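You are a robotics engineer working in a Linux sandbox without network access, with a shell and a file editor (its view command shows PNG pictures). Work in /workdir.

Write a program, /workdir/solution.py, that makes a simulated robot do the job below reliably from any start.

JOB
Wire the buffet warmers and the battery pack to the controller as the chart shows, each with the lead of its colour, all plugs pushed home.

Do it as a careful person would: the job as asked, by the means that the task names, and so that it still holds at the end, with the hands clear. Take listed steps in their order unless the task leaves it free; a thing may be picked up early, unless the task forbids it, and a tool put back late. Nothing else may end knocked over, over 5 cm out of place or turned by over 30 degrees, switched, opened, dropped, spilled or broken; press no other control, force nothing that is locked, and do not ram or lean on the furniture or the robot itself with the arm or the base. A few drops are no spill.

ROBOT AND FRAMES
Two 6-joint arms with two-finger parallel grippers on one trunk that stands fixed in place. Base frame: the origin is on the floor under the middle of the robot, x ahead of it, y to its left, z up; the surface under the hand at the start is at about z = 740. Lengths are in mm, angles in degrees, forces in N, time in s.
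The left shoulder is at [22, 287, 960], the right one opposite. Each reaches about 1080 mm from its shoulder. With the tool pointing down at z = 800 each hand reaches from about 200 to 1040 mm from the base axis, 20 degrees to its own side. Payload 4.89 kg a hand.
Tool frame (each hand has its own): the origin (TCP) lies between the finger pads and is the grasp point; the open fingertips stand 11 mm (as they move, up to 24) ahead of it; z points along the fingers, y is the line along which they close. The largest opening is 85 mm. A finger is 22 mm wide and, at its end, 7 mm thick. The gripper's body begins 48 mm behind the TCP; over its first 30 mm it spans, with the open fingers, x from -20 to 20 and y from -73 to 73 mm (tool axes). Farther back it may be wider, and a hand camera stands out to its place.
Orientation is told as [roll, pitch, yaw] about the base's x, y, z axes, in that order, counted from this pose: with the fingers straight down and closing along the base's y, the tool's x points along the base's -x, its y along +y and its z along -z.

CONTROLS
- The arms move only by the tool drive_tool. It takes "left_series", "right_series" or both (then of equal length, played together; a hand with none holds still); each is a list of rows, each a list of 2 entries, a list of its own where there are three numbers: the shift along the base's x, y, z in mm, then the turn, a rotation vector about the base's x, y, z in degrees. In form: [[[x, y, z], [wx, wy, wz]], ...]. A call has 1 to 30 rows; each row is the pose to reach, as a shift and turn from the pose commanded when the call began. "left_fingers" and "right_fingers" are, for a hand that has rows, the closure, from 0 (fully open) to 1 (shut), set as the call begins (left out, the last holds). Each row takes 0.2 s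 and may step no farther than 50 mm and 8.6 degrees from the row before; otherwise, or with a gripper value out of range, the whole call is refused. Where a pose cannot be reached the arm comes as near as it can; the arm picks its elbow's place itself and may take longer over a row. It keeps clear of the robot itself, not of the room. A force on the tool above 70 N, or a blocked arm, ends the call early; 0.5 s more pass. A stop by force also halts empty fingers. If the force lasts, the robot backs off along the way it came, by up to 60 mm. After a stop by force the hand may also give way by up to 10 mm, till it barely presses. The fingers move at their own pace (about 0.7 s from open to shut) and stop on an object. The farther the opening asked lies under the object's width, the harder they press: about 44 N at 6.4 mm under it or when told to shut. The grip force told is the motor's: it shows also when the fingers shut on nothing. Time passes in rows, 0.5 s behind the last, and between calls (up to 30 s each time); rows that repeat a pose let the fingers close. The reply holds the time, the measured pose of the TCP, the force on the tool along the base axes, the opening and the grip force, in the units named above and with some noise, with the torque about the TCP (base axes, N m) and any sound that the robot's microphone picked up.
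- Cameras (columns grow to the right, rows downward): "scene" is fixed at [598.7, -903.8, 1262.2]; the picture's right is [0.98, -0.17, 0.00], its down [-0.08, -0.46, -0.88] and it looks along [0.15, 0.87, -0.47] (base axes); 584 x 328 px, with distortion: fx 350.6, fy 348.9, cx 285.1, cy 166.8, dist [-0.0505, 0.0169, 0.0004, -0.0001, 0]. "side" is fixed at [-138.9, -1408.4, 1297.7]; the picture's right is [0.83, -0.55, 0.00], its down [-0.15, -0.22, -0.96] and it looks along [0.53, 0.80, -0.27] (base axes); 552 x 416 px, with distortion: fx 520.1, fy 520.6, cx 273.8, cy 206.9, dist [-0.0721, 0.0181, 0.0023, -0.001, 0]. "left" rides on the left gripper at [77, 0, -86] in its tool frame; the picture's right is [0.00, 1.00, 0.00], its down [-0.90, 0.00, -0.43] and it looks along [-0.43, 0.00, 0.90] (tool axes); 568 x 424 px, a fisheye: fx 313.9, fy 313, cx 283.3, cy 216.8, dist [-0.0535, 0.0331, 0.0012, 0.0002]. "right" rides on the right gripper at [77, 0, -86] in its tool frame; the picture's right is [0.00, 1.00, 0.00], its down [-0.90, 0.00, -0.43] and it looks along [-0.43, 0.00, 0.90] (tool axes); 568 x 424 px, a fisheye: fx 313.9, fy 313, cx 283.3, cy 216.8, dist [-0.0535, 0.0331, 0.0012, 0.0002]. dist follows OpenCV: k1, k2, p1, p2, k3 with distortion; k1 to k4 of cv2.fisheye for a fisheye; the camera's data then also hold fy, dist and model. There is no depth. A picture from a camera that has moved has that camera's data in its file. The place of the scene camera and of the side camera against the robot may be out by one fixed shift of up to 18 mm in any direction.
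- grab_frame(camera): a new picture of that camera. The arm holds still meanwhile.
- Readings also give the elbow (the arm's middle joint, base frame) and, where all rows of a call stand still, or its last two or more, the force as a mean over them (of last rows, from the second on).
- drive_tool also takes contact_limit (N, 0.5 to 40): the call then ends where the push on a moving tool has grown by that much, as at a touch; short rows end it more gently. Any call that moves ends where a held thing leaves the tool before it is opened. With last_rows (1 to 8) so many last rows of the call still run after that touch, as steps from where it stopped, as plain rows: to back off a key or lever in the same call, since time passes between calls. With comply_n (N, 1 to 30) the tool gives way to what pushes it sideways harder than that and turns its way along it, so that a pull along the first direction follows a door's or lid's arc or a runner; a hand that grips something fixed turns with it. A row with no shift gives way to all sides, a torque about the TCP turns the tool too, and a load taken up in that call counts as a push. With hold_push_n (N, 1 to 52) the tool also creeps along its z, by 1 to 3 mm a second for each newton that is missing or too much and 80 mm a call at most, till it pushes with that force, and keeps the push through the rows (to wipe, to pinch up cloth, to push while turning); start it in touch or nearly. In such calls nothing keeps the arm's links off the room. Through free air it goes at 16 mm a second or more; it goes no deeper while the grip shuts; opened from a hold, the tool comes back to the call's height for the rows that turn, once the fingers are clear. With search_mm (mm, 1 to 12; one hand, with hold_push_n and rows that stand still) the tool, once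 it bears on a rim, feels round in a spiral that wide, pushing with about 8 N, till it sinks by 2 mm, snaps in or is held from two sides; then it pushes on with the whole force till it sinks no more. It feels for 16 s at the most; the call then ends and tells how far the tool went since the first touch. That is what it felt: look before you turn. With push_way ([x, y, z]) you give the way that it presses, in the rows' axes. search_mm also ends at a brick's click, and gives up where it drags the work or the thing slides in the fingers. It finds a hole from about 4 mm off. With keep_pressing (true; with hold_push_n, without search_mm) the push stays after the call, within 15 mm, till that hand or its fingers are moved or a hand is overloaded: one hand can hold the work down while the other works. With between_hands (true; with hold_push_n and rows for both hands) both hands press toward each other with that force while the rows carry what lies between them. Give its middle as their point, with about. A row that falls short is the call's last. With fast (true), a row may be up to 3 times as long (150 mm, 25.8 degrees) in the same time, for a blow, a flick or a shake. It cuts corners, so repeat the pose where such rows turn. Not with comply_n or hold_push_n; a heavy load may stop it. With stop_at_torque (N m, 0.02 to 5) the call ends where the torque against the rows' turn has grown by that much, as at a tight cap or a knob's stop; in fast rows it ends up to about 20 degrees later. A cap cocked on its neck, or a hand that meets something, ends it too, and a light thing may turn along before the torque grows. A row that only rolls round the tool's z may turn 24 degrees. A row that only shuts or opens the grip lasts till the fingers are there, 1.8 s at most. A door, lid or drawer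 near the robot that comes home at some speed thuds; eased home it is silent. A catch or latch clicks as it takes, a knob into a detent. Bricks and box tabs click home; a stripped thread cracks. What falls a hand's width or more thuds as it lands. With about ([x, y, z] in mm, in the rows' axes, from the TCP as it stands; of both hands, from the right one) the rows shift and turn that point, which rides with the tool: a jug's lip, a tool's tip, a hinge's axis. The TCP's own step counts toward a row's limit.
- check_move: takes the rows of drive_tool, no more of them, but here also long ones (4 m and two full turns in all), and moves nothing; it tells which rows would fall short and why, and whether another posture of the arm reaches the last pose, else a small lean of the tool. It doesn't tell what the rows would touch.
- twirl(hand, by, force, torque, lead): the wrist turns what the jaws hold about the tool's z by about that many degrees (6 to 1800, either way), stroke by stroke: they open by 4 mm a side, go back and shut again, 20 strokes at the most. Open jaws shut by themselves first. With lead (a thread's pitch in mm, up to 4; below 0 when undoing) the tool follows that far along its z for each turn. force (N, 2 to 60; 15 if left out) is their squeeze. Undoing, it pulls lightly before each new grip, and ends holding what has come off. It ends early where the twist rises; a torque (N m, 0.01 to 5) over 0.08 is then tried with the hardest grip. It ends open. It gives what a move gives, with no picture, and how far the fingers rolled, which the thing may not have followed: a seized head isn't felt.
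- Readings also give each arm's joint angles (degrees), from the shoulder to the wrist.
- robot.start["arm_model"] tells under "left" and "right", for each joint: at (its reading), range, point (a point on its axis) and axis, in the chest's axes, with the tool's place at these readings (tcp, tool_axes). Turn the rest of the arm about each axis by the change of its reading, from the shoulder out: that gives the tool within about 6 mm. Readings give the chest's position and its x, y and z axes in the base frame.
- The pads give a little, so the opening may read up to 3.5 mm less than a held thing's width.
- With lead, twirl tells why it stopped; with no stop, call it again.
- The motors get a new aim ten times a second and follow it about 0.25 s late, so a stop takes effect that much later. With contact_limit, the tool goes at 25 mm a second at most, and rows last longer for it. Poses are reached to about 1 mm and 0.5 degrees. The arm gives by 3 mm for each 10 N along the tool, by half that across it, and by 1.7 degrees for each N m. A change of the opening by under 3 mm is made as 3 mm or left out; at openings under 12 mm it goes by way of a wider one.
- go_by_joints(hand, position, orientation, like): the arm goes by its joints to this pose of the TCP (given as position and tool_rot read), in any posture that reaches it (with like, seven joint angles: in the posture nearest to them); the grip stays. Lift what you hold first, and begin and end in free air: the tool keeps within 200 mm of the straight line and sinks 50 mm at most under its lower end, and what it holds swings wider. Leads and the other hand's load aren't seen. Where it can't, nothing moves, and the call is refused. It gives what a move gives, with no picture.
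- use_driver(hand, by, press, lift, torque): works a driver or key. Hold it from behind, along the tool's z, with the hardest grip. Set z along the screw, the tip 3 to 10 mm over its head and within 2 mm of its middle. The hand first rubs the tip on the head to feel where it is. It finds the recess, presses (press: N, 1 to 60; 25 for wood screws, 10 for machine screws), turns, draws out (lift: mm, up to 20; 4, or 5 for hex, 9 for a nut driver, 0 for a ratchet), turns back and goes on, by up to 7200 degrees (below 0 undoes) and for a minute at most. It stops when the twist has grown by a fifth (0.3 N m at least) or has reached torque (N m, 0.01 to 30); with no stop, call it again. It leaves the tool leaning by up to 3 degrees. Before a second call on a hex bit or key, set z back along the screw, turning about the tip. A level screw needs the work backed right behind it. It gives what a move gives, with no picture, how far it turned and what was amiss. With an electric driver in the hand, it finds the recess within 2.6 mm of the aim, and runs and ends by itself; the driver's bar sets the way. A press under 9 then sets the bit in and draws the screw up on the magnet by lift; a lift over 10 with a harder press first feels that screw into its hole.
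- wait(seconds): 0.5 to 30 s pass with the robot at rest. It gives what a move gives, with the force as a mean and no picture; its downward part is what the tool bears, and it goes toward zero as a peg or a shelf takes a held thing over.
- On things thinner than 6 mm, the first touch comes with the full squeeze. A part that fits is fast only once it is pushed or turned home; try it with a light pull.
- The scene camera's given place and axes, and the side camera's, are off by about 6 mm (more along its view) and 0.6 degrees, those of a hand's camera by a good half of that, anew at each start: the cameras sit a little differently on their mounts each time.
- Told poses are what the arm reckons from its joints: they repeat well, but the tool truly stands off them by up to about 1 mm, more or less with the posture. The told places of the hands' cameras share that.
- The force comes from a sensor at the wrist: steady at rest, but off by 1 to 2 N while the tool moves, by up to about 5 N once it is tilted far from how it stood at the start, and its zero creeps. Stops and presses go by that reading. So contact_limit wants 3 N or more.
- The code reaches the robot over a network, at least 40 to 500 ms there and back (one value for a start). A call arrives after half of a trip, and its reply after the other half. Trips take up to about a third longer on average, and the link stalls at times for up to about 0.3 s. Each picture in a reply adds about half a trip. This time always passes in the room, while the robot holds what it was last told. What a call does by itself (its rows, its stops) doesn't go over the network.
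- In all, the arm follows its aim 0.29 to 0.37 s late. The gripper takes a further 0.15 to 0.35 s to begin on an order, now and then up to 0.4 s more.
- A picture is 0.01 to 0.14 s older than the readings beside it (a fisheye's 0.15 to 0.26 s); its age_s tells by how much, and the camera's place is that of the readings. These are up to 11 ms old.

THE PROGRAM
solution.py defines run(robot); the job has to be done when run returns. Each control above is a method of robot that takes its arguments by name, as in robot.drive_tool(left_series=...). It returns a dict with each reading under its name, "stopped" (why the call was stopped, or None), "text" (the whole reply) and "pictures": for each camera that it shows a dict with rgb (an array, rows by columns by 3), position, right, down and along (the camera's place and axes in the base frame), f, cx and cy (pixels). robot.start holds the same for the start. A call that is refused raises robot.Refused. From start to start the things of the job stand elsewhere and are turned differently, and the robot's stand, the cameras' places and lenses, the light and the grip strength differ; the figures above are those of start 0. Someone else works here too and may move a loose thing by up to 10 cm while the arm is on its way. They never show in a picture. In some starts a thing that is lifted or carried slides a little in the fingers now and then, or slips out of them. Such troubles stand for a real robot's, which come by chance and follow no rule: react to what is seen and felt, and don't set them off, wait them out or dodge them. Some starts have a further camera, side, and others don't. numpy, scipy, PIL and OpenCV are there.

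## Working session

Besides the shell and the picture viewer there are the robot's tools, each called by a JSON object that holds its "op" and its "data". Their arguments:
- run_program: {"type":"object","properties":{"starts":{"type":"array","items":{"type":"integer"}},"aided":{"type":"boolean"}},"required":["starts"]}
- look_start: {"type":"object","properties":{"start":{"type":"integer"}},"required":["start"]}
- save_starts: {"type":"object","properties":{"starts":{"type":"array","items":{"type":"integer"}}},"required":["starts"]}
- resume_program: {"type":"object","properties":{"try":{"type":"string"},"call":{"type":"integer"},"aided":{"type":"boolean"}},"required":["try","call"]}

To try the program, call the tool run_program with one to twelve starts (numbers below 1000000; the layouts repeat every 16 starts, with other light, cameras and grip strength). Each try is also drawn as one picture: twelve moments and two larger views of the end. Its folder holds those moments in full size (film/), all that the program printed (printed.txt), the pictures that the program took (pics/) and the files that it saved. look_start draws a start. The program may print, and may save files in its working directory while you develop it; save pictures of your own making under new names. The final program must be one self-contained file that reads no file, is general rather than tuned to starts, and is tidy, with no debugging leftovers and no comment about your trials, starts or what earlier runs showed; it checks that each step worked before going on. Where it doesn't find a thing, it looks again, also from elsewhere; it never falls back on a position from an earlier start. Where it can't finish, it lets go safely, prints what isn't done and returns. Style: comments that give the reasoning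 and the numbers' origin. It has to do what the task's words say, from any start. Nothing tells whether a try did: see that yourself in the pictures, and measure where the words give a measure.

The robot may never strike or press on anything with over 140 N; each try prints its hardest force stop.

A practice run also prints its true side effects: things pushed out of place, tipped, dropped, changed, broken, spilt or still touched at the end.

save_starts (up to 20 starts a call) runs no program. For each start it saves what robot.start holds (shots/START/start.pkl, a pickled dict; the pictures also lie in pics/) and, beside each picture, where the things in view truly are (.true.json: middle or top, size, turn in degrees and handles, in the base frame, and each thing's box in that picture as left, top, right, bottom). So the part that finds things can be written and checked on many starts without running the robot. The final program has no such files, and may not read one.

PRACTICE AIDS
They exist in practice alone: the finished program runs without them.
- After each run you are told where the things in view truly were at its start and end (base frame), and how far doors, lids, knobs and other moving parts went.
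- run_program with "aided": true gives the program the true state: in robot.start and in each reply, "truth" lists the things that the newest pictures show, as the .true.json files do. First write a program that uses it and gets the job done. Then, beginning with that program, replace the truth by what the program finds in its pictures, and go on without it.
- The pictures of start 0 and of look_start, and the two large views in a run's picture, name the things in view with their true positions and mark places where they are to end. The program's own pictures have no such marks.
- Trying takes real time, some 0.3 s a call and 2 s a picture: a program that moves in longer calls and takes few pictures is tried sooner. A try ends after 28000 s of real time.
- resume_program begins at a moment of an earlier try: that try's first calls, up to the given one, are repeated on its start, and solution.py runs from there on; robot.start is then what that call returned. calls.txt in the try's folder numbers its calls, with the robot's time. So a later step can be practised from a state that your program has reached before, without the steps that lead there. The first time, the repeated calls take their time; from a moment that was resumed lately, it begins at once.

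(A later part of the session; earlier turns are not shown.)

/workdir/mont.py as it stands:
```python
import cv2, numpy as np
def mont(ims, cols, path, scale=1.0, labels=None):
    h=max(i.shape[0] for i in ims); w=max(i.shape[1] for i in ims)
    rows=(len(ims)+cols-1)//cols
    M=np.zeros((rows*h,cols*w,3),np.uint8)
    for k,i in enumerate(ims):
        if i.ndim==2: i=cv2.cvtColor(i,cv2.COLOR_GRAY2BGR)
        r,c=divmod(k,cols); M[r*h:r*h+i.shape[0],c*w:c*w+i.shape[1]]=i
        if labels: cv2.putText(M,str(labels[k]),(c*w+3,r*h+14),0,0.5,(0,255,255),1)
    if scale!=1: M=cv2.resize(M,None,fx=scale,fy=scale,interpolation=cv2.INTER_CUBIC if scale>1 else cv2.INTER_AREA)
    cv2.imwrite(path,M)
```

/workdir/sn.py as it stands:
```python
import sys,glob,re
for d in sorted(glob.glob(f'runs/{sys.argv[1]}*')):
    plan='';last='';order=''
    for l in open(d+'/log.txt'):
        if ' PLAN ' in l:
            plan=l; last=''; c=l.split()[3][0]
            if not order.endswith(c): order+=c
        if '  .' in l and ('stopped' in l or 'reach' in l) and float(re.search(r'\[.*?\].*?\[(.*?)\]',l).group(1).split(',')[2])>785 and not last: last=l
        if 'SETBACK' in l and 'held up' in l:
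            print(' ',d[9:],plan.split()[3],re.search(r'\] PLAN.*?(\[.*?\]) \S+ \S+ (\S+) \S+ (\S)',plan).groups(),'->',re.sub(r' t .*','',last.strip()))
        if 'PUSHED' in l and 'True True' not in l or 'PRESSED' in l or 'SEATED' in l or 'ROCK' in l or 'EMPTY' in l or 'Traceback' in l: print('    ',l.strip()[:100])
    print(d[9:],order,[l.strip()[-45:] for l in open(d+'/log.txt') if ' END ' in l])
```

```bash
cd /workdir; python sn.py 026 | cut -c1-260; ls runs/026_start114/pics | wc -l; grep -v '  \. ' runs/026_start114/log.txt | grep -e PLAN -e SETB -e PUSHED -e ring -e lay -e face| cut -c1-170 | head -48
```

```text
     [c173 p52] ROCK [0.0, 7.0, -0.0] 5 [-10.9, -3.7, -0.8]
     [c201 p57] ROCK [0.3, 7.0, -0.0] 5 [-14.7, 1.9, 6.1]
     [c203 p57] ROCK [-0.3, -7.0, 0.0] 5 [-11.0, 0.8, 3.0]
     [c205 p57] ROCK [0.0, 0.0, 9.0] 5 [-12.2, -0.8, 3.8]
     [c207 p57] ROCK [-0.0, -0.0, -9.0] 5 [-10.1, 0.8, 0.9]
     [c218 p57] PUSHED red plug in the warmer True False [48.4, -2.4, -2.6] [2.3, 0.1, 2.3]
     [c227 p60] SEATED red plug in the warmer [830.4, 324.2, 781.2, -1.8, 3.9] 0.1
     [c235 p60] ROCK [-0.0, 7.0, -0.0] 6 [-10.4, 0.5, 3.2]
     [c236 p60] PRESSED red plug in the warmer 14.1 6
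start101 byrwg ['[c417 p106] END 10 []']
     [c118 p37] PUSHED white plug in the controller False False [47.5, -0.8, -1.3] [3.3, 0.1, -5.0]
     [c137 p42] ROCK [0.4, 7.0, -0.0] 2 [-14.6, -4.5, 4.4]
     [c139 p42] ROCK [-0.4, -7.0, 0.0] 2 [-23.3, -1.0, 4.0]
     [c141 p42] ROCK [0.0, 0.0, 9.0] 2 [-21.4, -1.4, 4.0]
     [c143 p42] ROCK [-0.0, -0.0, -9.0] 2 [-19.2, 0.8, 4.0]
     [c383 p104] EMPTY yellow plug in the warmer
     [c390 p107] SEATED yellow plug in the warmer [867.8, -264.3, 783.8, 1.0, 2.3] 2.1
     [c395 p107] PRESSED yellow plug in the warmer 14.0 10
start103 bwyrg ['[c399 p107] END 10 []']
     [c323 p89] ROCK [0.1, 7.0, -0.0] 8 [-13.1, -1.0, 2.0]
     [c325 p89] ROCK [-0.1, -7.0, 0.0] 8 [-22.1, -1.4, 2.5]
     [c327 p89] ROCK [0.0, 0.0, 9.0] 8 [-16.9, -6.1, 3.0]
     [c329 p89] ROCK [-0.0, -0.0, -9.0] 9 [-17.6, -2.3, 3.1]
start104 wygbr ['[c368 p100] END 10 []']
  start109 yellow ('[745.5, 96.4, 763.4, -64.5, 0.0]', '42.6', '[') -> [c221 p66]   . r [751.4, 103.5, 1035.6] [-17.8, -36.1] F [1.1, -0.5, -5.1] w 2.9
  start109 yellow ('[746.5, 71.6, 769.8, 46.7, -5.2]', '0.0', '[') -> [c251 p76]   . r [762.0, 84.6, 840.5] [5.7, 46.5] F [2.4, -2.2, -2.5] w 18.8
     [c517 p221] EMPTY green plug in the controller
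     [c517 p221] EMPTY green plug in the warmer
start109 brwy [" the controller', 'green plug in the warmer']"]
     [c77 p25] ROCK [0.1, 7.0, -0.0] 1 [-5.9, -4.0, 0.3]
     [c79 p25] ROCK [-0.1, -7.0, 0.0] 1 [-9.1, -4.0, 2.6]
     [c81 p25] ROCK [0.0, 0.0, 9.0] 2 [-9.2, -3.5, 3.8]
     [c183 p52] ROCK [0.0, 7.0, -0.0] 4 [-14.2, -2.6, 4.5]
     [c185 p52] ROCK [-0.0, -7.0, 0.0] 5 [-19.5, -1.2, 6.5]
start113 wygbr ['[c345 p95] END 10 []']
  start114 red ('[687.9, -218.5, 764.3, 119.0, -0.2]', '0.0', '[') -> [c214 p62]   . l [785.1, -131.2, 1307.1] [-54.9, -16.2] F [0.4, -2.8, -6.2] w 14.0
  start114 red ('[674.6, -181.6, 766.1, -87.8, 11.9]', '0.0', '[') -> [c243 p72]   . l [784.4, -194.8, 1273.6] [-64.8, -40.3] F [-0.6, -3.3, -7.3] w 14.0
  start114 blue ('[648.3, 239.7, 765.3, 158.7, 0.0]', '22.9', 'N') -> [c485 p145]   . l [650.2, 238.6, 844.6] [0.1, 158.6] F [5.4, -2.5, -0.2] w 2.8
  start114 blue ('[650.8, 237.0, 770.1, 155.5, -15.0]', '31.0', 'N') -> [c520 p157]   . l [653.2, 236.0, 849.0] [15.1, 155.1] F [6.9, -4.0, -3.1] w 3.2
  start114 blue ('[741.7, 338.6, 766.0, 17.2, 11.2]', '0.0', 'N') -> [c638 p199]   . l [844.4, 275.8, 847.6] [-10.8, -0.1] F [2.4, 3.3, -2.3] w 19.2
     [c678 p210] PUSHED blue plug in the warmer False False [-15.2, -1.2, 10.5] [0.5, -0.4, 1.4]
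     [c688 p211] PUSHED blue plug in the warmer False False [-8.9, 14.4, 3.7] [1.2, -1.2, -1.7]
     [c708 p218] EMPTY blue plug in the warmer
     [c715 p221] SEATED blue plug in the warmer [886.0, 289.6, 782.0, -1.0, 0.6] 0.0
     [c720 p221] PRESSED blue plug in the warmer 14.0 9
     [c732 p224] PRESSED red plug in the controller 0.0 9
     [c741 p227] SEATED red plug in the warmer [831.5, 422.0, 780.6, -173.6, 4.1] -167.6
     [c744 p227] PRESSED red plug in the warmer 0.0 9
     [c756 p230] PRESSED yellow plug in the controller 0.0 9
     [c766 p233] SEATED yellow plug in the warmer [845.6, -279.8, 783.5, 0.5, 3.4] 1.7
     [c771 p233] PRESSED yellow plug in the warmer 14.0 9
     [c784 p236] PRESSED green plug in the controller 0.0 9
     [c794 p239] SEATED green plug in the warmer [885.4, -127.7, 782.2, -3.2, 1.0] -0.1
     [c799 p239] PRESSED green plug in the warmer 14.0 9
     [c812 p242] PRESSED blue plug in the controller 0.0 9
     [c825 p245] PRESSED white plug in the controller 0.0 9
     [c839 p248] PRESSED white plug in the battery 14.0 9
start114 wgryb ['[c843 p248] END 9 []']
start123 wgbyr ['[c348 p98] END 10 []']
start127 wybrg ['[c378 p102] END 10 []']
504
[c33 p19] PLAN white plug in the battery right 0.8 [808.1, -135.2, 764.7, 285.8, -2.4] 26.0 0.0 0.0 False [760.4, -77.0, 83.1]
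[c45 p20] lay [745.4, -392.0, 746.5, -90.0]
[c57 p23] PLAN white plug in the battery right 2.7 [734.6, -379.7, 770.9, -83.9, 15.6] 22.0 15.0 0.0 True [760.4, -77.0, 83.1]
[c71 p25] ring [0.2, -0.2, 0.0] -11.7 -11.7 1 1
[c77 p25] PUSHED white plug in the battery True True [15.1, 0.2, -0.8] [-1.8, -0.5, -2.4]
[c92 p31] PLAN white plug in the controller right 5.3 [829.2, -55.1, 763.3, 68.2, 0.0] 18.0 0.0 87.1 False None
[c98 p31] lay [760.4, -65.1, 746.5, 90.0]
[c110 p34] PLAN white plug in the controller right 0.4 [757.3, -77.1, 766.5, 147.9, 17.3] 26.0 15.0 0.0 True None
[c119 p36] ring [1.4, 0.5, 0.0] 0.1 -0.4 5 5
[c124 p36] PUSHED white plug in the controller True True [1.3, -0.1, 0.3] [-4.4, -0.4, 2.2]
[c143 p45] PLAN green plug in the warmer right 0.1 [807.4, 101.9, 766.4, 62.7, 16.2] 26.0 15.0 0.0 True [700.4, 69.9, 113.1]
[c157 p47] ring [0.6, -0.0, 0.0] -0.1 -0.1 1 1
[c161 p47] PUSHED green plug in the warmer True True [-0.1, 0.0, -0.1] [-3.2, 0.2, 0.5]
[c171 p50] PLAN green plug in the controller left 0.1 [709.9, 50.8, 766.5, 77.7, 16.5] 26.0 15.0 0.0 True None
[c180 p52] ring [-3.5, 0.4, 0.0] -0.4 0.1 4 4
[c185 p52] PUSHED green plug in the controller True True [1.5, 0.1, -0.0] [-4.8, -1.8, -1.4]
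[c204 p61] PLAN red plug in the controller left 0.7 [687.9, -218.5, 764.3, 119.0, -0.2] 26.0 0.0 0.0 False [745.4, 459.9, 96.9]
[c218 p62] SETBACK red the hand was held up on its way
[c234 p71] PLAN red plug in the controller left 0.6 [674.6, -181.6, 766.1, -87.8, 11.9] 26.0 15.0 0.0 True [745.4, 459.9, 96.9]
[c248 p72] SETBACK red the hand was held up on its way
[c264 p81] PLAN red plug in the controller left 3.2 [750.9, -194.3, 771.8, -35.0, 22.7] 26.0 15.0 0.0 True [745.4, 459.9, 96.9]
[c279 p83] ring [-1.6, 0.0, 0.0] 0.1 0.1 3 3
[c284 p83] PUSHED red plug in the controller True True [4.1, 0.2, -1.0] [0.2, -1.1, -3.9]
[c293 p86] PLAN red plug in the warmer left 0.2 [728.5, 459.0, 766.2, 77.6, 13.5] 26.0 15.0 0.0 True None
[c302 p88] ring [-0.0, 0.5, 0.0] 6.9 6.9 1 1
[c307 p88] PUSHED red plug in the warmer True True [2.2, -0.4, -0.4] [-4.3, -2.2, -3.1]
[c326 p97] PLAN yellow plug in the warmer right 4.9 [802.6, 48.5, 766.8, -59.7, 24.7] 26.0 26.0 0.0 True [745.4, 99.9, 88.6]
[c341 p99] ring [0.5, -0.1, 0.0] 1.5 1.5 1 1
[c346 p99] PUSHED yellow plug in the warmer True True [11.0, 0.3, -0.9] [3.3, 0.8, -1.6]
[c356 p102] PLAN yellow plug in the controller left 0.3 [738.4, 117.5, 766.6, 85.7, 19.6] 26.0 15.0 0.0 True None
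[c365 p104] ring [-3.2, -0.2, 0.0] 0.1 0.1 2 2
[c370 p104] PUSHED yellow plug in the controller True True [1.6, -0.0, -1.1] [-3.4, -0.9, -3.0]
[c389 p113] PLAN blue plug in the controller left 0.0 [666.4, 218.5, 766.3, -62.0, 14.9] 26.0 15.0 0.0 True [715.4, 459.9, 103.8]
[c402 p115] ring [-1.8, 0.3, 0.0] 0.1 0.1 1 1
[c407 p115] PUSHED blue plug in the controller True True [2.2, -0.1, -0.3] [-3.7, -1.7, -0.5]
[c438 p130] PLAN blue plug in the warmer left 3.9 [651.8, 190.0, 763.3, 352.4, 0.0] 18.0 0.0 26.6 False None
[c445 p130] lay [775.4, 339.9, 746.5, 90.0]
[c479 p145] PLAN blue plug in the warmer left 7.1 [648.3, 239.7, 765.3, 158.7, 0.0] 18.0 0.0 22.9 False None
[c492 p145] SETBACK blue the hand was held up on its way
[c514 p157] PLAN blue plug in the warmer left 13.8 [650.8, 237.0, 770.1, 155.5, -15.0] 18.0 -15.0 31.0 False None
[c521 p157] lay [730.4, 444.9, 746.5, 120.0]
[c527 p157] SETBACK blue the hand was held up on its way
[c549 p169] PLAN blue plug in the warmer left 7.0 [667.5, 241.5, 767.5, 353.1, 0.0] 18.0 0.0 43.1 False None
[c556 p169] lay [760.4, 354.9, 746.5, 90.0]
[c591 p184] SETBACK blue the lead can't be reached where it lies
[c607 p193] PLAN blue plug in the warmer left 0.9 [810.2, 196.8, 797.6, 359.4, 1.2] 26.0 0.0 0.0 False None
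[c614 p194] lay [760.4, 339.9, 746.5, 120.0]
[c628 p197] PLAN blue plug in the warmer left 0.5 [741.7, 338.6, 766.0, 17.2, 11.2] 26.0 15.0 0.0 True None
```

View /workdir/runs/026_start114/film.png

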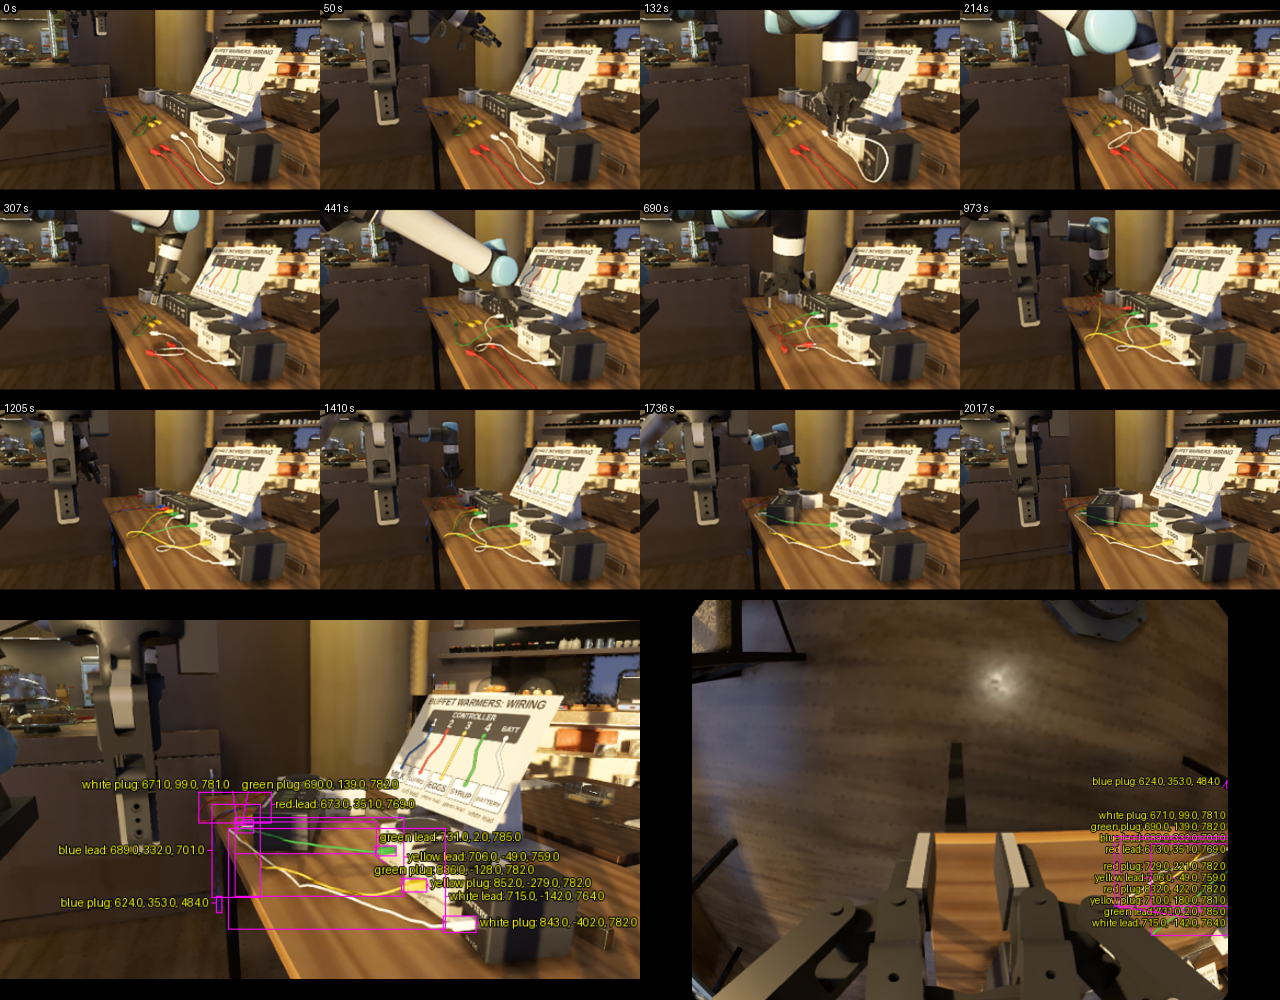

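```bash
cd /workdir; cat show.py; awk '/^\[c(39[0-9]|40[0-9]|4[123][0-9]|44[0-9]|45[0-2]) /' runs/026_start114/log.txt | cut -c1-160 | grep -v 'w 8[45]' ; python show.py 026_start114 "[110,111,113,114,115,116,117,118,127,128,129,131]" 0.7 4
```

```text
import sys,glob,cv2
from mont import mont
run=sys.argv[1]; fs=[f for f in sorted(glob.glob(f'runs/{run}/pics/*.png'),key=lambda f:int(f.split('/')[-1].split('_')[0])) if '/000_' not in f]
idx=eval(sys.argv[2]); sc=float(sys.argv[3]) if len(sys.argv)>3 else 0.75; cols=int(sys.argv[4]) if len(sys.argv)>4 else 4
idx=[i for i in idx if i<len(fs)]; print(len(fs))
ims=[cv2.rotate(cv2.imread(fs[i]),cv2.ROTATE_180) if 'left' in fs[i] or 'right' in fs[i] else cv2.imread(fs[i]) for i in idx]
mont(ims,cols,'v/a.png',sc,idx)
[c390 p113]   . l [666.8, 218.3, 889.7] [-15.1, -62.0] F [0.9, -1.4, -1.0] w 25.6 t 1021.9
[c391 p113]   . l [666.0, 218.5, 811.7] [-14.6, -61.8] F [0.3, -1.2, -0.4] w 25.6 t 1026.5
[c392 p114] refit [669.4, 213.0, 746.2, -62.0, -0.3, -1.4]
[c393 p114]   . l [666.1, 219.0, 766.3] [-15.0, -62.2] F [0.5, -0.6, -0.7] w 25.6 t 1030.4
[c394 p114]   . l [666.1, 219.0, 766.4] [-15.0, -62.2] F [0.6, -0.7, -0.5] w 14.0 t 1032.8
[c395 p114]   . l [666.1, 218.9, 773.6] [-15.0, -62.2] F [0.5, -0.8, -1.2] w 14.0 t 1034.1
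[c396 p114]   . l [666.1, 219.0, 889.9] [-15.0, -62.4] F [0.6, -1.0, -1.6] w 14.0 t 1039.6
[c397 p114]   . l [837.6, 206.6, 1339.3] [-30.2, -12.0] F [1.1, -1.3, -3.4] w 14.0 t 1059.7
[c398 p114]   . l [763.9, 499.7, 1340.2] [-29.8, 5.0] F [1.2, -1.5, -2.6] w 14.0 t 1063.9
[c399 p114]   . l [764.6, 500.8, 1304.2] [-30.2, 5.7] F [1.6, -1.2, -2.0] w 14.0 t 1065.6
[c400 p114]   . l [836.5, 201.2, 889.3] [-15.1, 0.0] F [1.5, -0.4, -0.8] w 14.0 t 1071.6
[c401 p114]   . l [840.3, 202.2, 886.4] [-14.7, -0.1] F [1.0, -0.5, -0.5] w 14.0 t 1073.3
[c402 p115] ring [-1.8, 0.3, 0.0] 0.1 0.1 1 1
[c403 p115]   . l [846.8, 169.7, 821.4] [-15.2, 0.3] F [1.4, -0.4, -0.8] w 14.0 t 1077.7 heard: thud
[c404 p115]   . l [862.5, 170.1, 801.1] [-15.0, 0.4] F [0.8, -1.0, -0.7] w 14.0 t 1079.5
[c405 p115]   . l [878.3, 169.7, 801.5] [-14.3, 0.4] F [-12.5, -0.5, 0.9] w 14.0 t 1082.7 heard: snap
[c406 p115]   . l [879.5, 169.9, 801.5] [-14.2, 0.3] F [-18.5, 1.7, 2.0] w 14.0 t 1084.4
[c406 p115] PUSH True [-18.2, 1.7, 1.9]
[c407 p115]   . l [879.3, 170.0, 801.3] [-14.7, 0.3] F [-3.7, -1.8, -0.7] w 14.0 t 1085.8
[c407 p115] PUSHED blue plug in the controller True True [2.2, -0.1, -0.3] [-3.7, -1.7, -0.5]
[c408 p115]   . l [879.3, 170.0, 801.3] [-14.7, 0.3] F [0.4, -0.7, -0.7] w 26.0 t 1088.7
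[c409 p115]   . l [871.5, 170.6, 835.1] [-14.9, 0.2] F [1.5, -0.9, -1.3] w 26.0 t 1090.1
[c410 p115]   . l [871.5, 170.6, 889.1] [-14.9, 0.2] F [1.1, -1.0, -1.2] w 26.0 t 1091.4
[c416 p118] find blue [715.4, 459.9, 746.5]
[c425 p124] seen {'blue': []}
[c432 p127] find blue [629.1, 195.2, 742.0]
[c438 p130] find blue [915.7, 174.9, 750.0]
[c438 p130] PLAN blue plug in the warmer left 3.9 [651.8, 190.0, 763.3, 352.4, 0.0] 18.0 0.0 26.6 False None
[c439 p130]   . l [651.7, 190.2, 889.5] [-0.1, -7.6] F [1.3, -0.4, 0.9] w 18.0 t 1138.8
[c440 p130]   . l [652.5, 190.1, 808.1] [0.1, -7.6] F [1.6, -0.6, 1.3] w 18.0 t 1143.5
[c441 p130]   . l [652.1, 189.7, 763.9] [0.2, -7.6] F [0.8, -1.2, 3.7] w 18.0 t 1146.9
[c442 p130]   . l [652.2, 190.0, 763.8] [0.1, -7.5] F [1.0, 0.3, 3.7] w 2.8 t 1149.6
[c443 p130]   . l [651.3, 189.9, 771.0] [0.2, -7.6] F [1.1, -1.0, 0.5] w 2.8 t 1150.8
[c444 p130]   . l [655.1, 190.2, 853.0] [-0.4, -7.5] F [5.5, -0.8, -0.9] w 2.8 t 1155.3 stopped in row 5 (left hand): the force on the tool changed by as much a
[c445 p130]   . l [651.3, 189.7, 887.8] [0.1, -7.5] F [8.2, -1.7, -3.6] w 2.8 t 1157.6
[c445 p130] lay [775.4, 339.9, 746.5, 90.0]
[c446 p130]   . l [773.8, 312.7, 892.0] [0.4, -89.6] F [0.7, -1.1, 0.8] w 2.8 t 1166.0
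[c447 p130]   . l [775.2, 312.8, 781.1] [-0.1, -90.1] F [0.5, -0.5, 1.4] w 2.8 t 1171.3
[c448 p130]   . l [775.2, 313.2, 765.7] [-0.1, -90.1] F [0.9, -0.6, 1.6] w 2.8 t 1173.1
[c449 p130]   . l [775.1, 313.2, 765.7] [-0.2, -90.1] F [0.5, -0.4, 1.3] w 25.6 t 1175.6
[c450 p130]   . l [775.1, 313.0, 800.2] [-0.1, -90.1] F [0.9, -0.8, 0.6] w 25.6 t 1177.0
[c451 p130]   . l [775.2, 313.5, 889.4] [-0.1, -90.0] F [1.2, -2.1, -0.3] w 25.6 t 1178.5
248
```

View /workdir/v/a.png

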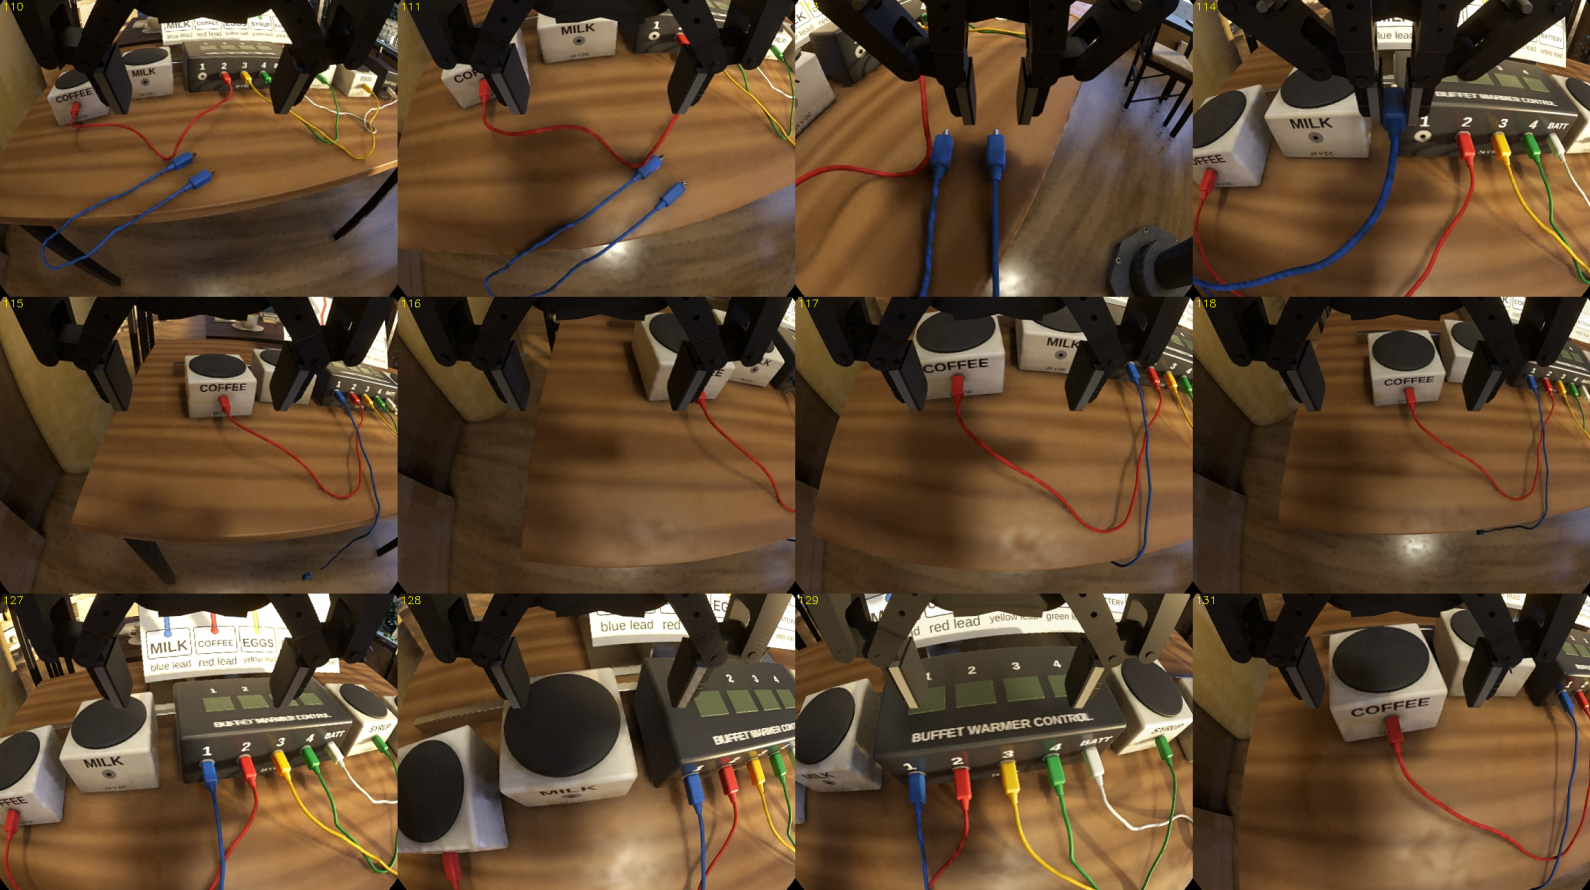

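```bash
cd /workdir; cat land.py; grep -v '  \. ' runs/026_start109/log.txt | grep -e PLAN -e SETB -e seen -e lay | cut -c1-230 | head -22; grep -h thud runs/026_start109/log.txt | cut -c1-130; grep -c thud runs/02[246]*/log.txt | grep -v ':0'
```

```text
import sys,pickle,re,numpy as np
np.set_printoptions(suppress=True,precision=0,linewidth=200)
for run in sys.argv[1:]:
    c=pickle.load(open(f'runs/{run}/calls.pkl','rb')); L=open(f'runs/{run}/log.txt').read().splitlines(); print(run)
    for l in L:
        m=re.match(r'\[c(\d+) p(\d+)\] PLAN (.*)',l)
        if not m or l.endswith('None'): continue
        k=int(m[1]); col=m[3].split()[0]; hand=m[3].split()[5]; land=eval(l[l.rindex('['):])
        ks=next((j for j in range(k,k+14) if c[j][1].get('camera')=='scene'),None)
        if ks is None: continue
        w=np.array([np.cos(np.radians(land[2])),np.sin(np.radians(land[2]))]); F=np.array([w,[-w[1],w[0]]]).T
        out=[]
        for j in (ks,ks+1,ks+2):
            X=c[j][2]; p=np.array((X if j>ks else c[j-1][2])[hand+'_position']); P=[t for t in X.get('truth',[]) if t['name']==col+' plug']
            if P:
                t=max(P,key=lambda t:np.linalg.norm(np.array(t['centre'])-p)); q=np.array(t['centre']); out.append(f"{np.r_[(q[:2]-land[:2])@F,t.get('foot_top_z',[0])[0]-740]} t{t.get('tilt')} hand {np.r_[(p[:2]-land[:2])@F,p[2]-740]}")
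        print(' ',col,hand[0],land,c[ks-1][2][hand+'_tool_rot'][1:],*out,sep=' | ')
[c24 p15] seen {'red': [[677, -296, 747], [644, -270, 748]], 'yellow': [[763, 59, 749], [801, 77, 749]], 'green': [[655, -5, 749], [617, 12, 748]], 'blue': [[664, 216, 746], [694, 217, 749]], 'white': [[756, -71, 748], [719, -52, 
[c30 p18] PLAN blue plug in the controller left 3.7 [664.1, 227.7, 770.9, -87.7, 14.2] 22.0 15.0 0.0 True [723.2, 379.5, 91.8]
[c57 p23] PLAN blue plug in the warmer left 0.0 [742.8, 399.1, 766.4, 70.5, 14.8] 26.0 15.0 0.0 True None
[c83 p31] seen {'red': [[677, -295, 746], [643, -270, 748]], 'yellow': [[801, 76, 748], [762, 59, 748]], 'green': [[617, 12, 748], [655, -5, 748]], 'white': [[719, -52, 748], [756, -71, 748]]}
[c90 p34] PLAN red plug in the controller right 1.1 [673.8, -299.9, 766.4, 52.4, 14.1] 20.0 15.0 0.0 True [648.2, 199.5, 116.8]
[c118 p39] PLAN red plug in the warmer left 1.3 [670.3, 197.8, 766.9, 83.6, 28.2] 26.0 26.0 0.0 True None
[c144 p47] seen {'yellow': [[801, 77, 748], [762, 59, 748]], 'green': [], 'white': [[756, -71, 747], [719, -52, 748]]}
[c151 p50] PLAN white plug in the battery right 0.1 [754.2, -75.8, 766.4, 63.9, 15.0] 26.0 15.0 0.0 True [708.2, -85.5, 84.9]
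[c180 p55] PLAN white plug in the controller right 0.2 [698.6, -72.1, 766.6, 73.8, 16.4] 26.0 15.0 0.0 True None
[c206 p63] seen {'yellow': [[801, 77, 748], [762, 59, 749]], 'green': []}
[c213 p66] PLAN yellow plug in the warmer right 4.5 [745.5, 96.4, 763.4, -64.5, 0.0] 18.0 0.0 42.6 False [708.2, -23.7, 82.7]
[c226 p66] SETBACK yellow the hand was held up on its way
[c235 p72] seen {'yellow': [[745, 72, 756], [822, 41, 748]], 'green': []}
[c242 p75] PLAN yellow plug in the warmer right 4.0 [746.5, 71.6, 769.8, 46.7, -5.2] 26.0 15.0 0.0 True [738.2, 51.3, 79.9]
[c257 p76] SETBACK yellow the hand was held up on its way
[c266 p82] seen {'yellow': [[742, 69, 754], [822, 40, 747]], 'green': []}
[c273 p85] PLAN yellow plug in the warmer right 6.8 [744.0, 69.1, 768.2, 43.0, -4.0] 26.0 15.0 0.0 True [723.2, 21.3, 81.3]
[c310 p93] PLAN yellow plug in the controller right 2.0 [695.0, 172.5, 768.6, 101.6, 4.3] 26.0 15.0 0.0 True None
[c337 p101] seen {'green': []}
[c346 p107] seen {'green': []}
[c346 p107] SETBACK green the lead is nowhere to be seen
[c355 p113] seen {'green': []}
[c125 p40]   . l [670.2, 198.3, 889.3] [-28.1, 83.3] F [-1.2, 0.3, 1.2] w 13.9 t 325.1 heard: thud, thud
runs/026_start109/log.txt:1
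runs/026_start114/log.txt:3
```

```bash
cd /workdir; awk '/^\[c(9[3-9]|10[0-9]|11[0-9]|12[0-8]) /' runs/026_start109/log.txt | cut -c1-130 | grep -v 'w 8[45]' ; python show.py 026_start109 "[29,30,31,33,35,36,37,38,39,40,45,46]" 0.7 4
```

```text
[c93 p35] refit [677.5, -295.4, 747.1, 52.2, -0.6, -3.4]
[c94 p35]   . r [674.2, -300.2, 766.7] [-14.1, 52.4] F [-0.5, -1.1, 0.3] w 19.6 t 224.8
[c95 p35]   . r [674.2, -300.2, 766.7] [-14.1, 52.4] F [-0.2, -0.8, 0.6] w 13.9 t 227.5
[c96 p35]   . r [674.2, -300.1, 773.6] [-14.1, 52.4] F [-0.4, -1.0, -0.1] w 13.9 t 228.8
[c97 p35]   . r [673.4, -300.5, 890.0] [-14.2, 52.6] F [-0.5, -0.2, -0.9] w 13.9 t 234.4
[c98 p35]   . r [785.9, -292.4, 1349.4] [-29.7, 7.9] F [-0.6, -1.1, -1.0] w 13.9 t 254.2
[c99 p35]   . r [665.0, 258.3, 1350.3] [-60.2, 38.8] F [-1.6, -1.8, -1.4] w 13.9 t 260.6
[c100 p35]   . r [665.1, 258.4, 1314.6] [-60.2, 38.8] F [-1.3, -0.9, -1.5] w 13.9 t 262.2
[c101 p35]   . r [786.5, 57.0, 888.7] [-15.2, 0.5] F [0.0, -1.1, 0.4] w 13.9 t 268.1
[c102 p35]   . r [789.7, 57.2, 887.1] [-14.1, 0.0] F [-0.6, -0.8, 0.4] w 13.9 t 269.8
[c103 p36] ring [-1.4, -0.1, 0.0] 0.1 -0.4 4 4
[c104 p36]   . r [799.1, 25.1, 822.2] [-14.1, -0.5] F [0.3, -0.9, 0.3] w 13.9 t 274.3
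[c105 p36]   . r [813.5, 25.3, 801.0] [-13.9, -0.4] F [-0.4, -0.6, 0.0] w 13.9 t 276.2
[c106 p36]   . r [829.2, 25.6, 801.6] [-13.1, -0.3] F [-14.4, -3.0, 2.4] w 13.9 t 279.6 heard: snap
[c107 p36]   . r [829.5, 25.6, 801.8] [-12.6, -0.2] F [-22.9, -3.2, 3.2] w 13.9 t 281.3
[c107 p36] PUSH True [-22.8, -3.4, 3.1]
[c108 p36]   . r [829.1, 25.4, 801.5] [-13.4, -0.2] F [-5.2, 2.5, 0.1] w 13.9 t 282.8
[c108 p36] PUSHED red plug in the controller True True [0.5, 0.1, -0.6] [-5.3, 2.5, -0.1]
[c109 p36]   . r [829.1, 25.4, 801.5] [-13.4, -0.2] F [-0.4, -0.4, -0.5] w 25.9 t 285.9
[c110 p36]   . r [822.7, 24.4, 834.9] [-13.9, -0.1] F [-0.1, -0.8, -0.3] w 25.9 t 287.4
[c111 p36]   . r [822.1, 24.5, 889.8] [-14.0, -0.3] F [-0.2, -0.9, -0.9] w 25.9 t 288.7
[c112 p36]   . r [479.7, -519.9, 1000.0] [0.1, 0.1] F [0.1, -0.3, -0.1] w 25.9 t 293.2
[c118 p39] find red [648.2, 199.5, 746.6] [671.6, 209.2, 747.3, 83.6, 2.2, -10.5, 99.0]
[c118 p39] PLAN red plug in the warmer left 1.3 [670.3, 197.8, 766.9, 83.6, 28.2] 26.0 26.0 0.0 True None
[c119 p39]   . l [670.6, 197.8, 890.2] [-28.1, 84.0] F [-1.9, 0.0, 1.2] w 25.9 t 307.0
[c120 p39]   . l [670.2, 197.7, 811.3] [-28.2, 83.6] F [-1.4, 0.2, 1.7] w 25.9 t 311.6
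[c121 p40] refit [671.8, 209.3, 746.9, 83.5, 1.7, -9.8]
[c122 p40]   . l [670.3, 197.5, 767.4] [-28.1, 83.4] F [-1.7, 0.3, 2.1] w 25.9 t 315.7
[c123 p40]   . l [670.3, 197.5, 767.4] [-28.1, 83.4] F [-1.6, 0.3, 2.3] w 13.9 t 318.2
[c124 p40]   . l [670.2, 197.6, 774.8] [-28.1, 83.3] F [-1.5, 0.0, 1.1] w 13.9 t 319.5
[c125 p40]   . l [670.2, 198.3, 889.3] [-28.1, 83.3] F [-1.2, 0.3, 1.2] w 13.9 t 325.1 heard: thud, thud
[c126 p40]   . l [746.8, 304.9, 888.4] [-28.1, -4.0] F [-1.5, -0.2, 1.1] w 13.9 t 329.2
[c127 p41] ring [-0.9, -0.4, 0.0] -3.8 -3.8 1 1
[c128 p41]   . l [757.8, 336.4, 821.7] [-27.9, -3.7] F [-1.1, 0.0, 1.4] w 13.9 t 333.6
221
```

View /workdir/v/a.png

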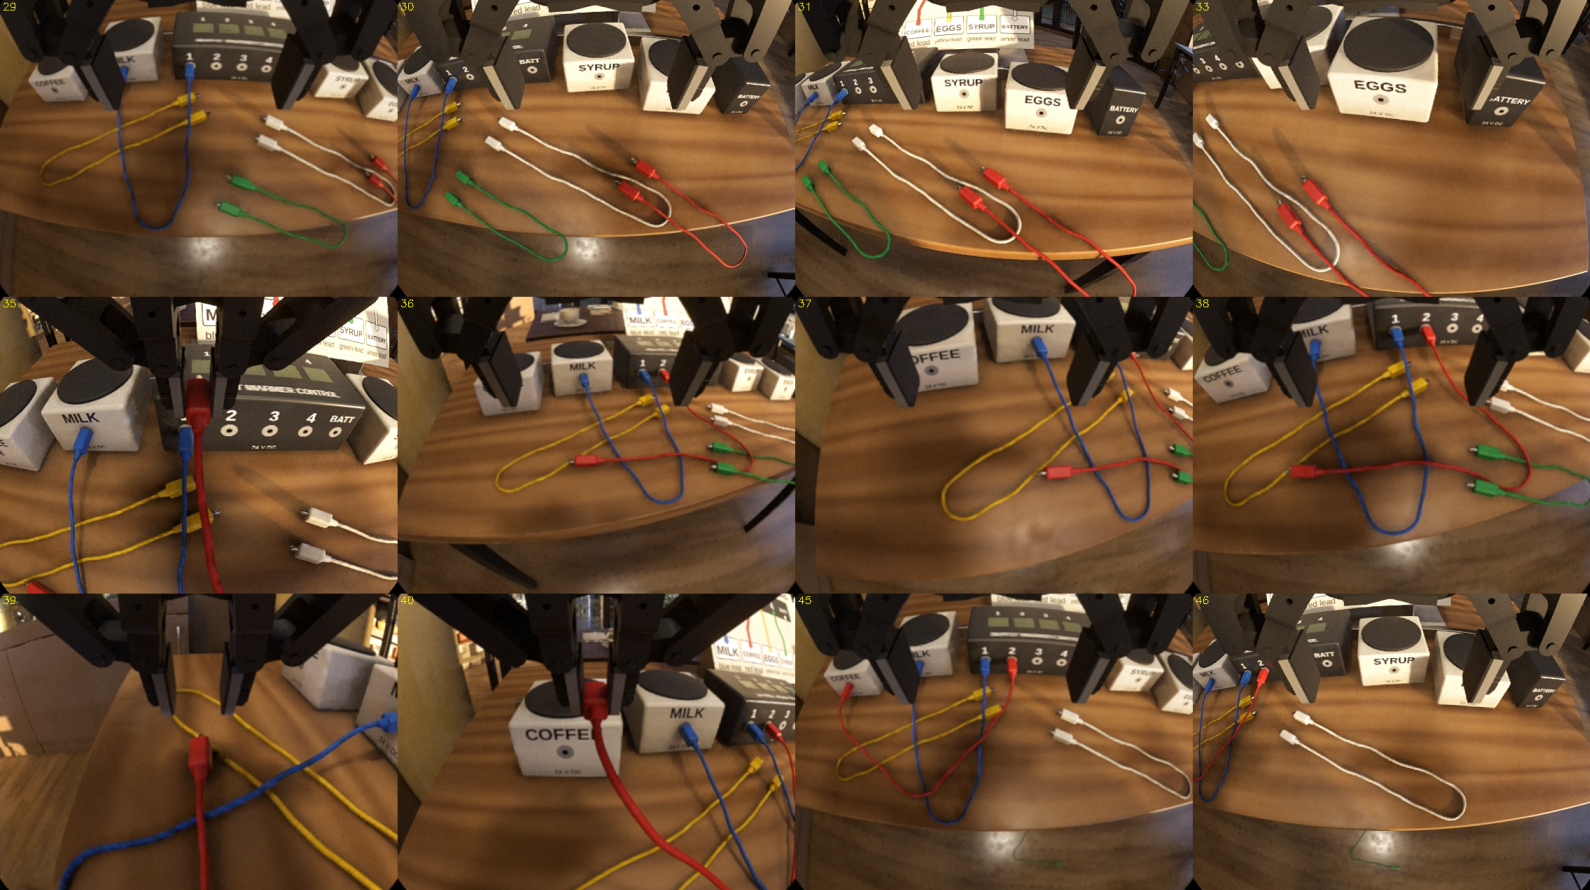

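```bash
cd /workdir; cat > land.py <<'E'
import sys,glob,re,numpy as np
np.set_printoptions(suppress=True,precision=0,linewidth=200)
R={}
for d in sorted(sum([glob.glob(f'runs/{a}*') for a in sys.argv[1:]],[])):
    L=open(d+'/log.txt').read().splitlines()
    B=[eval(b) for b in re.findall(r"\('.*?\)",[l for l in L if '] boxes' in l][-1])]; edge=max(b[1][0] for b in B)-270
    for i,l in enumerate(L):
        if ' PLAN ' not in l or l.endswith('None') or ' True [' not in l: continue
        col=l.split()[3]; land=np.array(eval(l[l.rindex('['):])); box=l.split()[7]
        j=next((j for j in range(i+1,len(L)) if '] find ' in L[j] or 'SETBACK' in L[j]),None)
        if j is None or 'SETBACK' in L[j]: continue
        P=[eval(x) for x in re.findall(r'\[[-\d][^\]]*\]',L[j])][1:]
        p=min(P,key=lambda p:np.linalg.norm(np.array(p[:2])-land[:2])) if P else [np.nan]*4
        R.setdefault((col,box),[]).append((land[0]-edge,p[0]-edge,p[1]-land[1],(p[3]-land[2]+180)%360-180,d[5:]))
for k,v in sorted(R.items()):
    a=np.array([x[:4] for x in v]); dx=a[:,1]-a[:,0]
    print(k,len(v),'dx %.0f+-%.0f dy %.0f+-%.0f dh %.0f+-%.0f'%(np.nanmean(dx),np.nanstd(dx),np.nanmean(a[:,2]),np.nanstd(a[:,2]),np.nanmean(a[:,3]),np.nanstd(a[:,3])),' '.join('%.0f>%.0f'%x[:2] for x in sorted(v,key=lambda x:x[0])),[x[4] for x in v if np.isnan(x[1])])
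E
python land.py 022 024 026
```

```text
('blue', 'controller') 27 dx -10+-22 dy 3+-14 dh -19+-19 70>82 85>75 85>nan 115>120 115>122 115>137 115>94 115>124 115>78 115>96 115>98 115>77 115>87 115>116 130>82 130>121 130>105 130>149 130>112 130>79 130>134 130>93 130>132 130>152 130>96 130>143 145>167 ['026_start114']
('blue', 'warmer') 1 dx 4+-0 dy -50+-0 dh 27+-0 130>134 []
('green', 'controller') 10 dx 12+-16 dy 26+-50 dh 9+-63 85>123 100>112 100>112 115>102 130>155 130>151 130>146 130>112 130>135 160>177 []
('green', 'warmer') 17 dx 2+-17 dy -17+-16 dh -26+-13 70>93 70>81 85>108 85>117 100>105 100>102 100>109 100>124 115>111 115>106 130>117 130>102 130>142 130>102 130>127 130>116 160>148 []
('red', 'controller') 25 dx -6+-19 dy 14+-21 dh -14+-11 70>54 70>67 70>57 70>70 70>79 70>58 70>31 70>54 70>93 85>54 100>89 100>84 115>155 115>81 115>127 115>99 130>113 130>131 130>113 130>162 130>123 130>117 130>141 130>130 130>114 []
('red', 'warmer') 3 dx 18+-4 dy 5+-12 dh 23+-9 130>142 130>147 130>153 []
('white', 'battery') 12 dx 6+-28 dy 16+-35 dh -7+-12 70>95 100>99 100>126 100>84 130>122 130>210 145>169 145>143 145>118 145>129 160>151 160>158 []
('white', 'controller') 16 dx 2+-20 dy -13+-46 dh -8+-30 100>109 100>73 100>84 115>123 115>132 115>116 130>112 130>132 130>139 130>97 130>149 130>128 130>109 130>159 130>138 145>186 []
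('yellow', 'controller') 3 dx -13+-25 dy -7+-51 dh 12+-4 115>130 115>69 175>166 []
('yellow', 'warmer') 25 dx 3+-21 dy 31+-34 dh -11+-19 85>109 100>102 100>94 115>125 115>127 115>113 115>109 130>97 130>156 130>119 130>126 130>133 130>117 130>97 130>118 130>137 130>151 130>131 130>171 130>106 130>145 145>162 145>175 145>116 175>224 []
```

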